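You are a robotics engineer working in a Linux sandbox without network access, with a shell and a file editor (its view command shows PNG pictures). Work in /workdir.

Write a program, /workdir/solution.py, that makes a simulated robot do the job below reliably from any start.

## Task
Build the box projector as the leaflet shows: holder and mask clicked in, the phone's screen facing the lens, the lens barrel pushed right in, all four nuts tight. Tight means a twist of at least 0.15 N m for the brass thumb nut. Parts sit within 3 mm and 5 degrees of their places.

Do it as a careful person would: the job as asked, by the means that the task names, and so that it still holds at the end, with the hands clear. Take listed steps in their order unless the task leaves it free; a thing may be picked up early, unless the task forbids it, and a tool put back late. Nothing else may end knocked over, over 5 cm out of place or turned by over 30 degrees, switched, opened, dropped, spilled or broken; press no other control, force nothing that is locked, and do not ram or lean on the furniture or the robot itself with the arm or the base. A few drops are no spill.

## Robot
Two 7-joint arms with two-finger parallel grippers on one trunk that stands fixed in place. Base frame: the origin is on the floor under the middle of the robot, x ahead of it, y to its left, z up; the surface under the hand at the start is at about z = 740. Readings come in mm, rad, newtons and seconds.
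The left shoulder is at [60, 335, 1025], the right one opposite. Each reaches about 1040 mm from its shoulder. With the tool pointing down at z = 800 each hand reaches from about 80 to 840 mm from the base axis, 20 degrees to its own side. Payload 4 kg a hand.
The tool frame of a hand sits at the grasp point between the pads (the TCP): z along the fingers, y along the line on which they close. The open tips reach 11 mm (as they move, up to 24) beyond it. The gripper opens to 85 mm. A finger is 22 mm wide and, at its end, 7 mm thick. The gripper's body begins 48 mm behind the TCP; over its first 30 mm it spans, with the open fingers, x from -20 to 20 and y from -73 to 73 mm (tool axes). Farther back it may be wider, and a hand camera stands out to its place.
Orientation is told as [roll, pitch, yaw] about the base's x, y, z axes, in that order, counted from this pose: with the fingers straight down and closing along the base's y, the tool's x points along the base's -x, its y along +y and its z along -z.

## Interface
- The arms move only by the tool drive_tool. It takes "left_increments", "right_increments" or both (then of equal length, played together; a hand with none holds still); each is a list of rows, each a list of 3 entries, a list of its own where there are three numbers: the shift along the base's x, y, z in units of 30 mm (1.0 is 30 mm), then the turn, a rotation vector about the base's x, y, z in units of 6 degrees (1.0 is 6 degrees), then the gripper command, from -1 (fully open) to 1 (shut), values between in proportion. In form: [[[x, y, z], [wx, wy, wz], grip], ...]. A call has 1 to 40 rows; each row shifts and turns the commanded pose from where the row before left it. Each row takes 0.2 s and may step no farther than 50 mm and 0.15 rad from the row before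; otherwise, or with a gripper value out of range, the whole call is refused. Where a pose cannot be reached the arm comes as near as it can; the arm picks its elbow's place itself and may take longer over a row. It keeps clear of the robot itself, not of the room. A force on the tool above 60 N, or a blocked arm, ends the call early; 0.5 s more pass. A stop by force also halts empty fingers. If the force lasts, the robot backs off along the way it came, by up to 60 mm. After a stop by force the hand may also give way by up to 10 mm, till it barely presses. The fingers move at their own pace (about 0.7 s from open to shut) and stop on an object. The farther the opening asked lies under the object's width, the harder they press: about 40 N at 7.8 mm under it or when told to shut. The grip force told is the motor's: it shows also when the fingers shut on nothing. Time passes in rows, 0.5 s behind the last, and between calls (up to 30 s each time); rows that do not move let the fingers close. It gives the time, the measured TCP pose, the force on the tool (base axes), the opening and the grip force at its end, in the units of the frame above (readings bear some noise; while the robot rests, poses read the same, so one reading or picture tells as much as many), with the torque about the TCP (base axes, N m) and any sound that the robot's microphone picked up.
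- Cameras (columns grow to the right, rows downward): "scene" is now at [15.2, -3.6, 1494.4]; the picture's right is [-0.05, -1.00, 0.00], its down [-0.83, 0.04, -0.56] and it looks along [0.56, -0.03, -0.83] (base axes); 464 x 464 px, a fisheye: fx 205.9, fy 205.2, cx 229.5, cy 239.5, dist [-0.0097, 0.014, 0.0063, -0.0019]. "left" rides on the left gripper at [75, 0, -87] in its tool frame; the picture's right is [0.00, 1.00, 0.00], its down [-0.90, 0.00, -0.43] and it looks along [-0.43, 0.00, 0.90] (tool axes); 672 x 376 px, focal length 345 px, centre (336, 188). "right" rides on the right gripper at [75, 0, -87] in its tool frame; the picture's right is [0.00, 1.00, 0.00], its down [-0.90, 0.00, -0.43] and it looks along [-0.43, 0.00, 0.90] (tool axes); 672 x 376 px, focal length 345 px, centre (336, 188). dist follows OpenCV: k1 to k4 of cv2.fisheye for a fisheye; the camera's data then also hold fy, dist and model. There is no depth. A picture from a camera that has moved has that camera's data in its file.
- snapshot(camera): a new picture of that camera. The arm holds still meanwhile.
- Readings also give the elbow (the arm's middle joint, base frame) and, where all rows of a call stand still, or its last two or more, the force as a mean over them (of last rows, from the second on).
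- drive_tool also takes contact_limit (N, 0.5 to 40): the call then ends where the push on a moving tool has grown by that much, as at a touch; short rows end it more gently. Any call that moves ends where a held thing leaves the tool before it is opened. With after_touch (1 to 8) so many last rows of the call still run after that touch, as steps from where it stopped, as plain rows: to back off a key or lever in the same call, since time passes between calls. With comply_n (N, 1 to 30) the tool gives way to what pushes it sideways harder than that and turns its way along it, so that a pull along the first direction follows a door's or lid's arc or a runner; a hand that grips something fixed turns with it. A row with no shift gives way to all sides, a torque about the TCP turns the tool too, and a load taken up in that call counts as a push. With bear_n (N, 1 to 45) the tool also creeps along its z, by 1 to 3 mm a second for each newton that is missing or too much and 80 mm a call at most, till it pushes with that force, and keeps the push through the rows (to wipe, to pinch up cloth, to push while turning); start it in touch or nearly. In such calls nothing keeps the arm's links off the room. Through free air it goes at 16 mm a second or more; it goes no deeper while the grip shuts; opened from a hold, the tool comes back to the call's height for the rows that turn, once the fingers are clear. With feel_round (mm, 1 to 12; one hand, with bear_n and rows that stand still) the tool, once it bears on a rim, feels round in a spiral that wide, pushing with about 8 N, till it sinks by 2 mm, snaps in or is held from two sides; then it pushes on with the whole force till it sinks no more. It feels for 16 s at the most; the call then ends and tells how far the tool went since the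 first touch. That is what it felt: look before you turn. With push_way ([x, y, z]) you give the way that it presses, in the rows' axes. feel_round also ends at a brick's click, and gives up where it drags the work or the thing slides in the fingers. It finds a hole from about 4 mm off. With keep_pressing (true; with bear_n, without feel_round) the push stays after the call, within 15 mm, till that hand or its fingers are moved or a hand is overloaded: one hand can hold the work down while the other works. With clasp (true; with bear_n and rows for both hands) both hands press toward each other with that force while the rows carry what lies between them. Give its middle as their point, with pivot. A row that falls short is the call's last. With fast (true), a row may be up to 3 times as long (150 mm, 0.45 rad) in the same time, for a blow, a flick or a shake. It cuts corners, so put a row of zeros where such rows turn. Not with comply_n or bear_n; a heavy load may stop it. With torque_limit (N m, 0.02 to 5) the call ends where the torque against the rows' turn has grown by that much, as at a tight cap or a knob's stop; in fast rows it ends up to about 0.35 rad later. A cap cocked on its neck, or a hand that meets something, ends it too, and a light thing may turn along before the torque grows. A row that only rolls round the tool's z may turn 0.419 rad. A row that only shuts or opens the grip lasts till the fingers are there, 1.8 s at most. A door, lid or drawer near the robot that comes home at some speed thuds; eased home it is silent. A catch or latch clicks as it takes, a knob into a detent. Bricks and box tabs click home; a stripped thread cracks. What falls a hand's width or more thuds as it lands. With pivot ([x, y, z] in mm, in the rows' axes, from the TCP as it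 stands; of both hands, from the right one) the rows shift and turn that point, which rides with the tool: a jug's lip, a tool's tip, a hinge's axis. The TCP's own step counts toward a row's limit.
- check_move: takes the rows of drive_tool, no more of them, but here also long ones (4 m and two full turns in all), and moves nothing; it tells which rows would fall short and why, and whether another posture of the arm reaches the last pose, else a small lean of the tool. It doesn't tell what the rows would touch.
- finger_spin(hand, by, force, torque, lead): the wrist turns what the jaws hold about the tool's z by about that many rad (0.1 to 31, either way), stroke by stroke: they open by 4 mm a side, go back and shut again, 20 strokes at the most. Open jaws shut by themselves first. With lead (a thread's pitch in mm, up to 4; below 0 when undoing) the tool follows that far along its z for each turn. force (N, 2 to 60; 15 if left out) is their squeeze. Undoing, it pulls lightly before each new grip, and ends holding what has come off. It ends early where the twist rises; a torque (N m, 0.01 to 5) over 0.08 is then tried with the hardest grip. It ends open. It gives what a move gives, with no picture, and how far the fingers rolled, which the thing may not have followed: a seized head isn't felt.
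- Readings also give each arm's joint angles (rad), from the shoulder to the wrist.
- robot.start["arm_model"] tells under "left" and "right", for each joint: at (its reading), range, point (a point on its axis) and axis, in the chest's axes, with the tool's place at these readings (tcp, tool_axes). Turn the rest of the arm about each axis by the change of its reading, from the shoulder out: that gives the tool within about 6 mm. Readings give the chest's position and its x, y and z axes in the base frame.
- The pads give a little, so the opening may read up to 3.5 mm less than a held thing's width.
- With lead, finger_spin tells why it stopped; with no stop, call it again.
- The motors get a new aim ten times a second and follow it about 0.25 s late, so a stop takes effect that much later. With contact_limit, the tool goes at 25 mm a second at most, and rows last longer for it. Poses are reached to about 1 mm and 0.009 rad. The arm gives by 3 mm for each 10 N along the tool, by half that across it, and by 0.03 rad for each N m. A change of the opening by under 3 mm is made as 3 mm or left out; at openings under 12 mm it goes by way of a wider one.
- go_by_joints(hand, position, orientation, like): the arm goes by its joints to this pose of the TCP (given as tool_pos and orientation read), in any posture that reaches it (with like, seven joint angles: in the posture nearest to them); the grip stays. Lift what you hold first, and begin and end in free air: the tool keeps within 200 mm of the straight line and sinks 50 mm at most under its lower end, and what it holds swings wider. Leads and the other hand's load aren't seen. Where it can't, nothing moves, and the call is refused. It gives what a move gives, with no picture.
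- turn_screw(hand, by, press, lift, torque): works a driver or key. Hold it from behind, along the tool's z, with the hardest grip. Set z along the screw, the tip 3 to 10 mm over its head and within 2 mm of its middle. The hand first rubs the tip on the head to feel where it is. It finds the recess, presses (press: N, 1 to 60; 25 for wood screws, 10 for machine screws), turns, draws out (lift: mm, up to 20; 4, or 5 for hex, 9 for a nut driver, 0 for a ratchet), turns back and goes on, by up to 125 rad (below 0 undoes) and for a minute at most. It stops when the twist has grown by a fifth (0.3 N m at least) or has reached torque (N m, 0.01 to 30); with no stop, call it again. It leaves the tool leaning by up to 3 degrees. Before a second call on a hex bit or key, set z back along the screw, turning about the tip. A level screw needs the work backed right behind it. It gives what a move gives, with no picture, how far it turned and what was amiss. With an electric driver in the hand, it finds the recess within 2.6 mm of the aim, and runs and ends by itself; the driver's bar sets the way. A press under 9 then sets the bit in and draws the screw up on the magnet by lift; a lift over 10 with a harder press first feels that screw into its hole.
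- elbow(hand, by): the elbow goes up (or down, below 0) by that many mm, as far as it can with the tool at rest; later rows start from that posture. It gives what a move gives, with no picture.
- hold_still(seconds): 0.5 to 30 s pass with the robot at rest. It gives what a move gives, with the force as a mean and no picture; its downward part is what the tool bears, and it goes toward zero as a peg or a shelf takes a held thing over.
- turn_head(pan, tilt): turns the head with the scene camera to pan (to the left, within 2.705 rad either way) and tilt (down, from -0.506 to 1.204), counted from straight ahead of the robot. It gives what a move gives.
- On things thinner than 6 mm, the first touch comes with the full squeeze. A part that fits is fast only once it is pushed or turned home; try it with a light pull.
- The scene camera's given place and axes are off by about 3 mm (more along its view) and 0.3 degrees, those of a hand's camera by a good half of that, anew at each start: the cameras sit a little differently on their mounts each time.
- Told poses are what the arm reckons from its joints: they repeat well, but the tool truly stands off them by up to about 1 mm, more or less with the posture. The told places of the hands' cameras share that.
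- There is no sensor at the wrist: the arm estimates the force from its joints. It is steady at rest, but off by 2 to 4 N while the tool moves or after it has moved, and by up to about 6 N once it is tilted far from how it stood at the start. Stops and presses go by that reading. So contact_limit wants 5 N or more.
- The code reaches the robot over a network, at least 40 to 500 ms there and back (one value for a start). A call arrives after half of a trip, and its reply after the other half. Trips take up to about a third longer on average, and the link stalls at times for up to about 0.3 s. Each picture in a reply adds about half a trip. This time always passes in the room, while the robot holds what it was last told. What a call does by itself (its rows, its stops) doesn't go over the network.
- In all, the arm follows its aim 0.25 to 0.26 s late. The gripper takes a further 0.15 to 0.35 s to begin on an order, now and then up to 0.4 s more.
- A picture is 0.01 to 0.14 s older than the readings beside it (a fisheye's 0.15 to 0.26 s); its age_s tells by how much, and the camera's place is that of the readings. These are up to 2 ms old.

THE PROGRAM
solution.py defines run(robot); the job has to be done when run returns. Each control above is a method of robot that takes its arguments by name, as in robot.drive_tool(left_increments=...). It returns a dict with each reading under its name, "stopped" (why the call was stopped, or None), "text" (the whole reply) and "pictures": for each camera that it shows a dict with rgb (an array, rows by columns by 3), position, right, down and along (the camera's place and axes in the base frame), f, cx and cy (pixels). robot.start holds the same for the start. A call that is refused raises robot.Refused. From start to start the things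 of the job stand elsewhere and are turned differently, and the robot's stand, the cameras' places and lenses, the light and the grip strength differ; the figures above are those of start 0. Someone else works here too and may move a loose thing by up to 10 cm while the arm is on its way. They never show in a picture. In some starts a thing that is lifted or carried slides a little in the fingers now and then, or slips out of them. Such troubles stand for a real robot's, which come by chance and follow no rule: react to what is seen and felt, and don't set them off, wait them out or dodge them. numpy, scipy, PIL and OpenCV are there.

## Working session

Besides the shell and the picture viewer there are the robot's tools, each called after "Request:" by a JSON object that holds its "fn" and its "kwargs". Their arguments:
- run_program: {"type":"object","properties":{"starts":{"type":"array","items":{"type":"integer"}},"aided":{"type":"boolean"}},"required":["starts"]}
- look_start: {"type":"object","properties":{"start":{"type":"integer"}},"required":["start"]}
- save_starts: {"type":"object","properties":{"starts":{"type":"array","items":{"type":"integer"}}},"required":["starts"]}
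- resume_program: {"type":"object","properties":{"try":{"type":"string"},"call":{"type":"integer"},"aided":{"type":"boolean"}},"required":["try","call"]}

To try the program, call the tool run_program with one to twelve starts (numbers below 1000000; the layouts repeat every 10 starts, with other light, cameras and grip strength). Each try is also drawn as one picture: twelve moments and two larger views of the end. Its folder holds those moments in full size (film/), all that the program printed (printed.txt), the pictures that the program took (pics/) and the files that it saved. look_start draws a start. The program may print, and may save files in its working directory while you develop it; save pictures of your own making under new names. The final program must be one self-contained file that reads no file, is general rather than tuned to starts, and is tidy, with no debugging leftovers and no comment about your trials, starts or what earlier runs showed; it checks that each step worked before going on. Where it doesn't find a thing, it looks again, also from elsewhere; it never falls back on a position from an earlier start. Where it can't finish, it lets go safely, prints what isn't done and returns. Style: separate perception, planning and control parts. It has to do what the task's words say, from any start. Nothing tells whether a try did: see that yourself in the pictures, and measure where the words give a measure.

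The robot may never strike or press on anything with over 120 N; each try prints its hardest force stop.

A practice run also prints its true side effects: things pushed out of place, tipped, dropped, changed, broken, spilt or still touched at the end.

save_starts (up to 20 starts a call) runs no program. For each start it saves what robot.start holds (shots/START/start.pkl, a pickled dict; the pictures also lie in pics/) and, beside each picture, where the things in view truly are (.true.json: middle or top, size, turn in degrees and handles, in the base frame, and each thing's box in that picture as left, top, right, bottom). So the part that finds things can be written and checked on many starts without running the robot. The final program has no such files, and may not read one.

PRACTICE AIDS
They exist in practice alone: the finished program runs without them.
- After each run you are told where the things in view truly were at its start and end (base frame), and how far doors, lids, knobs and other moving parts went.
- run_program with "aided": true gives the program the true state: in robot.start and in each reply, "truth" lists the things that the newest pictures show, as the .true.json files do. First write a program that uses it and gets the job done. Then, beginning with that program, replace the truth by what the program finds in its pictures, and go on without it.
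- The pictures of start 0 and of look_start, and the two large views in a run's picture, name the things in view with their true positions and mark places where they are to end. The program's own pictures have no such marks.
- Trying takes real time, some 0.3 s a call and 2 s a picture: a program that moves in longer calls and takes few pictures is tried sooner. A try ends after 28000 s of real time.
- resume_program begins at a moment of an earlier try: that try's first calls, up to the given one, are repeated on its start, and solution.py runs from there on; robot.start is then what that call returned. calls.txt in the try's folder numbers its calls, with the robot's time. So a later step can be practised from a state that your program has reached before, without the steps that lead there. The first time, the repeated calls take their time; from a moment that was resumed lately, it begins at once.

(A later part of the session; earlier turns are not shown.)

```bash
cd /workdir/dev; wc -l s1_* s2_* s3_* s4_* s5_* s6_* devlog.py; cat s1_geometry* s2_kit*
```

```text
   266 s1_geometry.py
   281 s2_kit.py
   560 s3_perception.py
   406 s4_planning.py
   161 s5_control.py
   593 s6_job.py
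    78 devlog.py
  2345 total
"""Builds the box projector with two arms. Lengths are mm, poses are 4 x 4 matrices."""
import collections
import contextlib
import dataclasses
import functools
import itertools
import math
import re
from dataclasses import dataclass, field

import cv2
import numpy as np
from scipy import ndimage
from scipy.spatial.distance import cdist
from scipy.spatial.transform import Rotation

# ======================================================================================
# Geometry
# ======================================================================================

X, Y, Z = np.eye(3)
TOOL_DOWN = np.diag([-1.0, 1.0, -1.0])


class Trouble(Exception):
    """A step did not work."""


class Gone(Trouble):
    """A part is not where it was, on the table or in the fingers."""


def unit(v):
    return v / np.maximum(np.linalg.norm(v, axis=-1, keepdims=True), 1e-9)


def turn(axis, degrees):
    return Rotation.from_rotvec(np.asarray(axis, float) * math.radians(degrees)).as_matrix()


def pose_of(place=(0, 0, 0), axes=None):
    pose = np.eye(4)
    pose[:3, 3] = place
    if axes is not None:
        pose[:3, :3] = axes
    return pose


def inverse(pose):
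    return pose_of(-pose[:3, :3].T @ pose[:3, 3], pose[:3, :3].T)


def apply(pose, points):
    return np.asarray(points, float) @ pose[:3, :3].T + pose[:3, 3]


def shifted(pose, shift):
    return pose_of(pose[:3, 3] + shift, pose[:3, :3])


def turned(pose, rotation, about=None):
    """The pose turned in the room about a point (its own origin if none is given)."""
    about = pose[:3, 3] if about is None else about
    return pose_of(about + rotation @ (pose[:3, 3] - about), rotation @ pose[:3, :3])


def nudged(pose, change, axes=np.eye(3)):
    """The pose after a shift (mm) and a turn (degrees) that are given along the axes."""
    rotation = Rotation.from_rotvec(axes @ np.radians(change[3:])).as_matrix()
    return pose_of(pose[:3, 3] + axes @ change[:3], rotation @ pose[:3, :3])


def difference(pose, start):
    """The shift (mm) and turn (degrees) that lead from start to pose."""
    rotation = Rotation.from_matrix(pose[:3, :3] @ start[:3, :3].T).as_rotvec()
    return np.r_[pose[:3, 3] - start[:3, 3], np.degrees(rotation)]


def apart(a, b):
    change = difference(a, b)
    return np.linalg.norm(change[:3]), np.linalg.norm(change[3:])


def between(start, end, step=10.0, angle=5.0):
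    """Poses along the straight way from start (left out) to end."""
    change = difference(end, start)
    count = max(1, math.ceil(max(np.linalg.norm(change[:3]) / step, np.linalg.norm(change[3:]) / angle)))
    changes = np.arange(1, count + 1)[:, None] / count * change
    poses = np.tile(start, (count, 1, 1))
    poses[:, :3, 3] += changes[:, :3]
    poses[:, :3, :3] = Rotation.from_rotvec(np.radians(changes[:, 3:])).as_matrix() @ start[:3, :3]
    return list(poses)


def along(poses, step=10.0, angle=5.0):
    """Poses along the straight ways from one pose to the next."""
    return np.array([poses[0], *(p for a, b in zip(poses, poses[1:]) for p in between(a, b, step, angle))])


def tool_axes(yaw, tilt):
    """Fingers down, then tilted about the closing line (camera upward) and turned about z."""
    return turn(Z, yaw) @ turn(Y, tilt) @ TOOL_DOWN


def box(x, y, z):
    """A box from three ranges; a single number stands for a width about zero."""
    return np.array([(-r / 2, r / 2) if np.isscalar(r) else sorted(r) for r in (x, y, z)], float).T


def outline(corners, step=2.5):
    """Points and directions along a closed line."""
    corners = np.asarray(corners, float)
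    pieces = []
    for a, b in zip(corners, np.roll(corners, -1, axis=0)):
        count = max(1, round(np.linalg.norm(b - a) / step))
        share = (np.arange(count)[:, None] + 0.5) / count
        pieces.append(np.c_[a + share * (b - a), np.tile(unit(b - a), (count, 1))])
    return np.vstack(pieces)


def rectangle(x, y, z, step=2.5):
    (x0, y0, _), (x1, y1, _) = box(x, y, 0)
    return outline([(x0, y0, z), (x1, y0, z), (x1, y1, z), (x0, y1, z)], step)


def circle(centre, diameter, axis=2):
    count = int(np.clip(diameter * 1.5, 16, 64))
    angle = np.arange(count) * 2 * np.pi / count
    u, v = np.eye(3)[(axis + 1) % 3], np.eye(3)[(axis + 2) % 3]
    cos, sin = np.cos(angle)[:, None], np.sin(angle)[:, None]
    return np.c_[centre + diameter / 2 * (cos * u + sin * v), cos * v - sin * u]


def sharp_edges(boxes, step=2.5):
    """Points and directions along those edges of the boxes that are edges of their union."""
    boxes = np.array(boxes)
    found = []
    for corners, w in itertools.product(boxes, range(3)):
        u, v = (w + 1) % 3, (w + 2) % 3
        length = corners[1, w] - corners[0, w]
        count = max(1, round(length / step))
        for i, j in itertools.product((0, 1), repeat=2):
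            points = np.zeros((count, 3))
            points[:, w] = corners[0, w] + (np.arange(count) + 0.5) * length / count
            points[:, u], points[:, v] = corners[i, u], corners[j, v]
            filled = 0
            for du, dv in itertools.product((-0.05, 0.05), repeat=2):
                probe = (points + du * np.eye(3)[u] + dv * np.eye(3)[v])[:, None]
                filled += ((probe > boxes[:, 0]) & (probe < boxes[:, 1])).all(2).any(1)
            found.append(np.c_[points, np.tile(np.eye(3)[w], (count, 1))][filled == 1])
    return np.vstack(found)


def faces(boxes, step=7.0):
    """Points and outward normals on the faces of the boxes."""
    found = []
    for corners, w, side in itertools.product(boxes, range(3), (0, 1)):
        counts = np.maximum(np.round((corners[1] - corners[0]) / step), 1).astype(int)
        counts[w] = 1
        shares = (np.indices(counts).reshape(3, -1).T + 0.5) / counts
        shares[:, w] = side
        found.append(np.c_[corners[0] + shares * (corners[1] - corners[0]), np.tile(np.eye(3)[w] * (2 * side - 1), (len(shares), 1))])
    return np.vstack(found)


def disc_boxes(diameter, height):
    """Boxes that fill most of a cylinder about z."""
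    return [box(diameter * math.cos(a), diameter * math.sin(a), height) for a in np.radians([15, 35, 55, 75])]


def corners_of(boxes):
    picks = np.array(list(itertools.product((0, 1), repeat=3)))
    return np.asarray(boxes)[:, picks, np.arange(3)].reshape(-1, 3)


def parting(offsets, axes, halves, other_halves):
    """The gaps of pairs of boxes along the turned boxes' axes and across pairs of edges."""
    own = axes.transpose(0, 2, 1)
    crossed = np.cross(np.eye(3)[None, :, None], own[:, None]).reshape(-1, 9, 3)
    lines = np.concatenate([own, crossed], 1)
    length = np.linalg.norm(lines, axis=2)
    gap = (np.abs(lines @ offsets[..., None]) - np.abs(lines) @ other_halves[..., None]
           - np.abs(lines @ axes) @ halves[..., None])[..., 0]
    return np.where(length > 0.01, gap / np.maximum(length, 0.01), -np.inf).max(1)


class Solid:
    """Boxes in a frame of their own."""

    def __init__(self, boxes, pose):
        self.boxes = np.array(boxes)
        self.pose = pose
        self.back = inverse(pose)
        self.centres = self.boxes.mean(1)
        self.halves = (self.boxes[:, 1] - self.boxes[:, 0]) / 2
        low, high = self.boxes[:, 0].min(0), self.boxes[:, 1].max(0)
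        self.middle, self.extent = (low + high) / 2, (high - low) / 2

    def corners(self, pose=np.eye(4)):
        return apply(pose @ self.pose, corners_of(self.boxes))

    def gap(self, other, ways, enough=25.0):
        """The least gap to the other solid while this one is carried through the poses; below 0 in overlap."""
        local = other.back @ ways @ self.pose
        axes, places = local[:, :3, :3], local[:, :3, 3]
        rough = np.abs(axes @ self.middle + places - other.middle) - np.abs(axes) @ self.extent - other.extent
        near = rough.max(1) < enough
        if not near.any():
            return enough
        axes, places = axes[near], places[near]
        rows = axes.transpose(0, 2, 1)
        offsets = (self.centres @ rows + places[:, None])[:, :, None] - other.centres
        gaps = (np.abs(offsets) - (self.halves @ np.abs(rows))[:, :, None] - other.halves).max(3)
        k, m, n = np.nonzero(gaps < enough)
        if len(k) == 0:
            return enough
        finer = parting(offsets[k, m, n], axes[k], self.halves[m], other.halves[n])
        return min(enough, np.maximum(gaps[k, m, n], finer).min())

    def entries(self, eye, rays, slack=0.0):
        """How many times its own length each ray runs from the eye until it meets the solid; infinite if it misses."""
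        eye = apply(self.back, eye)
        rays = self.back[:3, :3] @ rays.T
        rays[np.abs(rays) < 1e-6] = 1e-6
        a = (self.boxes[:, 0] + slack - eye).T[:, :, None] / rays[:, None]
        b = (self.boxes[:, 1] - slack - eye).T[:, :, None] / rays[:, None]
        enter, leave = np.minimum(a, b).max(0), np.maximum(a, b).min(0)
        return np.where((enter < leave) & (leave > 0), enter, np.inf).min(0)

    def hides(self, points, eye, slack=0.3):
        """Which of the points cannot be seen from the eye."""
        return self.entries(eye, points - eye, slack) < 1


# The gripper, in the tool frame.

CAMERA_AT = np.array([75.0, 0.0, -87.0])
CAMERA_ALONG = np.array([-0.43, 0.0, 0.903])
FULL_OPENING = 85.0


def tip_reach(opening):
    """How far the tips stand beyond the TCP; they swing forward as they shut."""
    return math.sqrt(57.5 ** 2 - (opening / 2 - 5.7) ** 2) - 33.0


@functools.cache
def finger_boxes(opening):
    tip, half = tip_reach(opening), opening / 2
    boxes = []
    for side in (-1, 1):
        for width, inner, outer, rear, front in ((22, 0, 7.5, 39, 0), (27, 1, 14, 48, 26), (27, 3, 22, 54, 33),
                                                 (27, 10, 32, 60, 41)):
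            boxes.append(box(width, (side * (half + inner), side * (half + outer)), (tip - rear, tip - front)))
        for share in np.linspace(0, 1, 5):
            y, z = 13.2 + share * (half - 5.7), -77.5 + share * (tip + 33)
            boxes.append(box(39, (side * (y - 7), side * (y + 7)), (z - 7, z + 7)))
    return boxes


def hand_boxes(opening):
    knuckles = max(opening / 2 + 31, 62)
    return finger_boxes(opening) + [
        box(28, 2 * knuckles, (-92, tip_reach(opening) - 58)), box(44, 90, (-80, -62)),
        box(76, 60, (-150, -80)), box(60, 86, (-150, -80)), box(92, 70, (-340, -150)), box(70, 92, (-340, -150)),
        box((64, 100), 48, (-116, -80)), box((30, 70), 12, (-125, -100)), box((30, 74), 100, (-195, -148))]


# ======================================================================================
# The kit: its parts, and their places in the frame of the base plate
# (origin in the middle of its top, x along the arrow, z up)
# ======================================================================================

class Shape:
    """Boxes for bulk, patches of colour, and edges to look for: point, direction, brighter side (0: either)."""

    def __init__(self, boxes, paint, edges=None, drums=()):
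        self.boxes = np.array(boxes)
        self.corners = corners_of(boxes)
        self.paint = paint
        self.edges = edges if edges is not None else lit(sharp_edges(boxes))
        self.drums = drums

    def edges_from(self, eye):
        """The fixed edges and the flanks of the drums (axis, diameter, middle, length) as the eye sees them."""
        edges = [self.edges]
        for axis, diameter, middle, length in self.drums:
            line = np.eye(3)[axis]
            toward = (eye - middle) * (1 - line)
            cos = diameter / 2 / max(np.linalg.norm(toward), 1e-6)
            steps = np.linspace(-0.4, 0.4, max(5, int(length / 2.5)))[:, None] * length * line
            for side in (-1, 1) if cos < 0.9 else ():
                out = cos * unit(toward) + side * math.sqrt(1 - cos ** 2) * np.cross(line, unit(toward))
                edges.append(np.c_[middle + diameter / 2 * out + steps, np.tile([*line, 0], (len(steps), 1))])
        return np.vstack(edges)


def lit(edges, inside=0):
    return np.c_[edges, np.full(len(edges), inside)]


def around(centre, width):
    return centre - width / 2, centre + width / 2


SIGNS = list(itertools.product((-1, 1), repeat=2))
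RODS = [(98.0 * a, 70.0 * b) for a, b in SIGNS]
ROD_TOP, BOARD_TOP, TABLE_TOP = 87.0, -12.0, -21.0
ARROW = [(40, -4), (62, -4), (62, -11), (78, 0), (62, 11), (62, 4), (40, 4)]
TABLE = box(1200, (-365, 600), (TABLE_TOP - 100, TABLE_TOP))
BOARD = box(900, (-100, 200), (TABLE_TOP, BOARD_TOP))
HALF_TURNS = [np.eye(3), turn(X, 180), turn(Y, 180), turn(Z, 180)]
END_FOR_END = [np.eye(3), turn(Z, 180)]


def base_shape():
    holes = [rectangle(around(x, 20.8), around(y, 20.8), 0) for x, y in RODS]
    holes += [rectangle(around(-62, 12), around(y, 12), 0, 2) for y in (-36, 36)]
    holes += [rectangle(around(12, 5.3), 56, 0), outline([(x, y, 0) for x, y in ARROW])]
    rods = [box(around(x, 6), around(y, 6), (0, ROD_TOP)) for x, y in RODS]
    edges = np.vstack([lit(rectangle(228, 172, 0, 4), 1), lit(np.vstack(holes), -1)])
    return Shape([box(228, 172, (BOARD_TOP, 0)), *rods], {"red": faces([box((42, 70), 6, (-1, 0))])}, edges)


def holder_shape():
    boxes = [box(26, 96, (-7.5, -1.5))]
    for side in (-1, 1):
        boxes += [box((side * 7.1, side * 13), 96, (-1.5, 15.5)), box(11.6, around(36 * side, 11.6), (-15.5, -7.5))]
    return Shape(boxes, {"teal": faces(boxes)})


def mask_shape():
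    boxes = [box(5, 120, (-32, -18)), box(5, 120, (28, 40)), box(5, 55.6, (-40, -32))]
    boxes += [box(5, (side * 41, side * 60), (-18, 28)) for side in (-1, 1)]
    return Shape(boxes, {"grey": faces(boxes)})


def post_shape():
    corners = [box((a * 3.8, a * 10), (b * 3.8, b * 10), 80) for a, b in SIGNS]
    edges = sharp_edges([*corners, box(11, 11, 80)], 2.0)
    flared = (np.abs(edges[:, 2]) < 39) & (np.abs(edges[:, :2]).min(1) < 9)
    bore = [rectangle(6.8, 6.8, z, 2.0) for z in (-40, 40)]
    return Shape([box(20, 20, 80)], {"brown": faces([box(20, 20, 80)])}, lit(np.vstack([edges[~flared], *bore])))


def rounded(length, height, radius, x):
    """The outline of a plate across x with round corners."""
    arc = [(math.cos(a), math.sin(a)) for a in np.radians([0, 45, 90])]
    return outline([(x, a * (length / 2 - radius * (1 - c)), b * (height / 2 - radius * (1 - s)))
                    for a, b in ((1, 1), (-1, 1), (-1, -1), (1, -1)) for c, s in arc[::a * b]], 3.0)


def plate_faces(width, length, height):
    patches = faces([box(width, length - 8, height - 8)])
    return patches[patches[:, 3] != 0]


def plate_shape(width, length, height, radius, paint, boxes=(), edges=()):
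    cuts = [(0, 2 * radius), (0.6 * radius, 0.6 * radius), (2 * radius, 0)]
    return Shape([box(width, length - dy, height - dz) for dy, dz in cuts] + list(boxes), paint,
                 np.vstack([*(lit(rounded(length, height, radius, x)) for x in around(0, width)), *edges]),
                 [(0, 2 * radius, (0, a * (length / 2 - radius), b * (height / 2 - radius)), width) for a, b in SIGNS])


def panel_shape(length, colour, boxes=(), edges=()):
    return plate_shape(4, length, 76, 3, {colour: plate_faces(4, length, 76)}, boxes, edges)


def lens_panel_shape():
    rims = [lit(circle((x, 0, 0), 61, 0)) for x in (-7, 7)]
    return panel_shape(128, "red", [b[:, ::-1] for b in disc_boxes(61, 14)], rims)


def phone_shape():
    sides, rim = plate_faces(8, 124, 58), faces([box(8, 124, 58)])
    paint = {"dark": sides[sides[:, 3] > 0], "pale": np.vstack([sides[sides[:, 3] < 0], rim[rim[:, 3] == 0]])}
    return plate_shape(8, 124, 58, 7, paint, edges=[lit(rounded(119.6, 53.6, 5, 4), -1)])


def barrel_shape():
    boxes = [b[:, ::-1] for b in disc_boxes(50, (-24, 10)) + disc_boxes(57, (10, 24))]
    rims = [circle((x, 0, 0), diameter, 0) for x, diameter in ((-24, 50), (10, 57), (24, 57), (24, 42))]
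    ring = circle((0, 0, 0), 50, 0)[::3, :3]
    tube = np.vstack([np.c_[ring + x * X, ring / 25] for x in np.linspace(-20, 6, 5)])
    front = np.c_[ring + 24 * X, np.tile(X, (len(ring), 1))]
    return Shape(boxes, {"black": tube, "grey": front}, lit(np.vstack(rims)), [(0, 50, (-7, 0, 0), 34), (0, 57, (17, 0, 0), 14)])


def lid_shape():
    rim = rectangle(224, 168, -8, 4)
    rim = rim[(np.abs(rim[:, 0]) < 106) | (np.abs(rim[:, 1]) < 78)]
    holes = [circle((x, y, -8), 7.5) for x, y in RODS]
    handle = box(60, 18, (-8, 12))
    return Shape([box(224, 168, (-12, -8)), handle], {"red": faces([handle])},
                 np.vstack([lit(rim, 1), lit(np.vstack(holes), -1), lit(sharp_edges([handle], 3.0))]))


def nut_shape():
    rims = [circle((0, 0, z), diameter) for z, diameter in ((7, 24.3), (-3.4, 24.3), (-7, 17.5), (7, 6.0), (-7, 6.0))]
    boxes = disc_boxes(24.6, (-4, 7)) + disc_boxes(16, 14)
    return Shape(boxes, {"brass": faces(boxes)}, lit(np.vstack(rims)), [(2, 24.6, (0, 0, 1.5), 11)])


@dataclass
class Grip:
    """The jaws close along an axis of the part, on a point; the tips reach one of the bites beyond it.
    edgewise: they take a plate by its thin edges."""
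    axis: int
    width: float
    point: tuple
    bites: tuple
    cost: float = 0.0
    edgewise: bool = False


@dataclass(eq=False)
class Kind:
    """A sort of part. rests: how it may be set down between two grasps, the most useful way first."""
    name: str
    shape: Shape
    symmetries: list
    grips: list
    count: int = 1
    racks: list = field(default_factory=list)
    rests: list = field(default_factory=list)

    def alike(self, pose):
        """The poses that are as good as this one."""
        return np.array([pose @ pose_of(axes=symmetry) for symmetry in self.symmetries])

    def nearest_alike(self, pose, reference):
        alike = self.alike(pose)
        return alike[(alike[:, :3, :3] * reference[:3, :3]).sum((1, 2)).argmax()]

    def racked(self, pose):
        return any(apart(pose, rack)[0] < 6 and abs(pose[:3, 0] @ rack[:3, 0]) > 0.995 for rack in self.racks)


def plate_grips(width, height, bite, offsets):
    return [Grip(0, width, (0, side * y, height), (bite,), (y / 25) ** 2) for y in offsets for side in (-1, 1)[:1 + (y > 0)]]


def edge_grips(width, bite, offsets, height=0):
    """For a plate that has fallen over."""
    return [Grip(2, width, (0, side * y, height), (bite + 4, bite), 8 + y / 25, True) for y in offsets for side in (-1, 1)[:1 + (y > 0)]]


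def in_rack(x, y, z, yaw=-90):
    return pose_of((x, y, z), turn(Z, yaw))


def spins(axis, step, flips=(np.eye(3),)):
    return [turn(axis, angle) @ flip for flip in flips for angle in range(0, 360, step)]


BASE = base_shape()
HOLDER = Kind("holder", holder_shape(), END_FOR_END,
              plate_grips(26, 8, 7, (0, 14, 28)) + [Grip(2, 23, (0, y, 4), (8, 5), 1) for y in (0, -12, 12)],
              rests=[np.eye(3), turn(X, 90)])
PHONE = Kind("phone", phone_shape(), HALF_TURNS[:2], plate_grips(8, 18, 9, (0, 15, 30, 45)) + edge_grips(58, 2.5, (0, 20, 38)),
             racks=[in_rack(105, 155, 17)])
MASK = Kind("mask", mask_shape(), END_FOR_END,
            plate_grips(5, 34, 9, (0, 15, 48)) + plate_grips(5, -26, 9, (0, 48)) + edge_grips(72, 1.2, (45,), 4) + edge_grips(80, 1.2, (0,)),
            racks=[in_rack(365, -68, 29)])
POST = Kind("post", post_shape(), spins(Z, 90, HALF_TURNS[:2]),
            [Grip(0, 20, (0, 0, z), bites, cost) for z, bites, cost in ((27, (10,), 0), (20, (7, 5), 0.5), (5, (7, 5), 1))],
            4, rests=[np.eye(3)])
BLUE = Kind("blue panel", panel_shape(184, "blue"), HALF_TURNS, plate_grips(4, 27, 10, (0, 20, 40, 80)) + edge_grips(76, 0.7, (0, 25, 50, 75)),
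            2, [in_rack(335, 132, 26), in_rack(335, 176, 26)])
RED = Kind("plain red panel", panel_shape(128, "red"), HALF_TURNS, plate_grips(4, 27, 10, (0, 15, 52)) + edge_grips(76, 0.7, (0, 25, 48)),
           racks=[in_rack(365, 86, 26)])
LENS = Kind("lens panel", lens_panel_shape(), HALF_TURNS, plate_grips(14, 27, 10, (0,)) + plate_grips(4, 27, 10, (50,)) + edge_grips(76, 1.5, (0, 25, 48)),
            racks=[in_rack(365, 15, 26)])
BARREL = Kind("lens barrel", barrel_shape(), spins(X, 30), [Grip(1, 57, (25, 0, 0), (7,)), Grip(1, 57, (17, 0, 0), (7,), 4), Grip(1, 50, (-12, 0, 0), (7,), 6)],
              racks=[in_rack(225, -49, 21)])
LID = Kind("lid", lid_shape(), END_FOR_END, [Grip(1, 18, (0, 0, 5), (7,))], rests=[np.eye(3)])
NUT = Kind("nut", nut_shape(), spins(Z, 15), [Grip(1, 24.5, (0, 0, 1), (4.5,)), Grip(1, 24.5, (0, 0, 1), (1,), 2)],
           4, rests=[np.eye(3), turn(X, 90)])
KINDS = [LID, HOLDER, PHONE, MASK, BLUE, LENS, RED, BARREL, NUT, POST]


@dataclass(eq=False)
class Seat:
    """A place for a part. It goes in against `way` over the last `depth` mm, and is pushed home with `force`.
    The last `snap` mm end in a click, the last `thread` mm are screwed, a `pocket` has to be felt for.
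    tilt: how far the tool may lean meanwhile."""
    kind: Kind
    pose: np.ndarray
    depth: float = 0.0
    force: float = 0.0
    way: np.ndarray = field(default_factory=Z.copy)
    tilt: float = 80.0
    snap: float = 0.0
    thread: float = 0.0
    pocket: bool = False

    def height_of(self, pose):
        """How far a part is from home along the way in; infinite if it is off that way."""
        offset = (pose - self.pose)[:3, 3]
        return offset @ self.way if np.linalg.norm(np.cross(offset, self.way)) < 6 and offset @ self.way > -5 else np.inf

    def holds(self, pose):
        """Whether a part is on its way in, the right way round."""
        return self.height_of(pose) < self.depth + self.thread / 2 and apart(self.kind.nearest_alike(self.pose, pose), pose)[1] < 12


def leaflet_steps():
    """The seats, in the leaflet's order."""
    corners = [(98, 70), (-98, 70), (98, -70), (-98, -70)]
    return [Seat(HOLDER, pose_of((-62, 0, 7.3)), 8, 24, tilt=31, snap=7),
            Seat(PHONE, pose_of((-62, 0, 35.5)), 17, 10),
            Seat(MASK, pose_of((12, 0, 32)), 8, 24, tilt=31, snap=1),
            *(Seat(POST, pose_of((x, y, 37)), 90, 10, tilt=31, pocket=True) for x, y in corners),
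            *(Seat(BLUE, pose_of((0, y, 38), turn(Z, 90)), 77, 10) for y in (70, -70)),
            Seat(LENS, pose_of((98, 0, 38)), 77, 10),
            Seat(RED, pose_of((-98, 0, 38)), 77, 10),
            Seat(BARREL, pose_of((95, 0, 38)), 34, 7, X),
            Seat(LID, pose_of((0, 0, 89)), 10, 10, tilt=31),
            *(Seat(NUT, pose_of((x, y, 88)), 6, 6, tilt=1, thread=5) for x, y in corners)]


def freeing_steps(kind, pose):
    """The first moves that could take a part away from where it is, the best first."""
    for seat in leaflet_steps():
        if seat.kind is kind and seat.holds(pose):
            return [(seat.depth + 14 - seat.height_of(pose)) * seat.way]
    return [24 * Z] + [24 * Z + 12 * side for side in (X, -X, Y, -Y) if not kind.racked(pose)]


def fixtures():
    """The table, the parts board with its racks, and the leaflet."""
    racks = [box((-123, -27), around(150, 26), (BOARD_TOP, -3.5)), box(around(365, 100), around(-68, 22), (BOARD_TOP, -3.5)),
             box(around(105, 136), around(155, 25), (BOARD_TOP, 7)), box(around(225, 44), around(-47, 42), (BOARD_TOP, 2))]
    racks += [box(around(-244 - 56 * k, 32), around(-60, 32), (BOARD_TOP, -4)) for k in range(4)]
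    for x, y, half in ((335, 132, 87), (335, 176, 87), (365, 86, 59), (365, 15, 59)):
        racks += [box(around(x + side * half, 21), around(y, 21), (BOARD_TOP, 4)) for side in (-1, 1)]
    racks += [box((a * 90, a * 122), (b * 62, b * 94), (BOARD_TOP, -4)) for a, b in SIGNS]
    leaflet = Solid([box(424, (0, 30), (-8, 298))], pose_of((-8, 217, -11), turn(X, -29.5)))
    return [*(Solid(boxes, np.eye(4)) for boxes in ([TABLE], [BOARD], racks)), leaflet]


def floor_at(points):
    """The height of the table, the board or the base plate under the points."""
    def over(corners):
        return ((points[..., :2] > corners[0, :2]) & (points[..., :2] < corners[1, :2])).all(-1)

    return np.where(over(BASE.boxes[0]), 0.0, np.where(over(BOARD), BOARD_TOP, TABLE_TOP))
```

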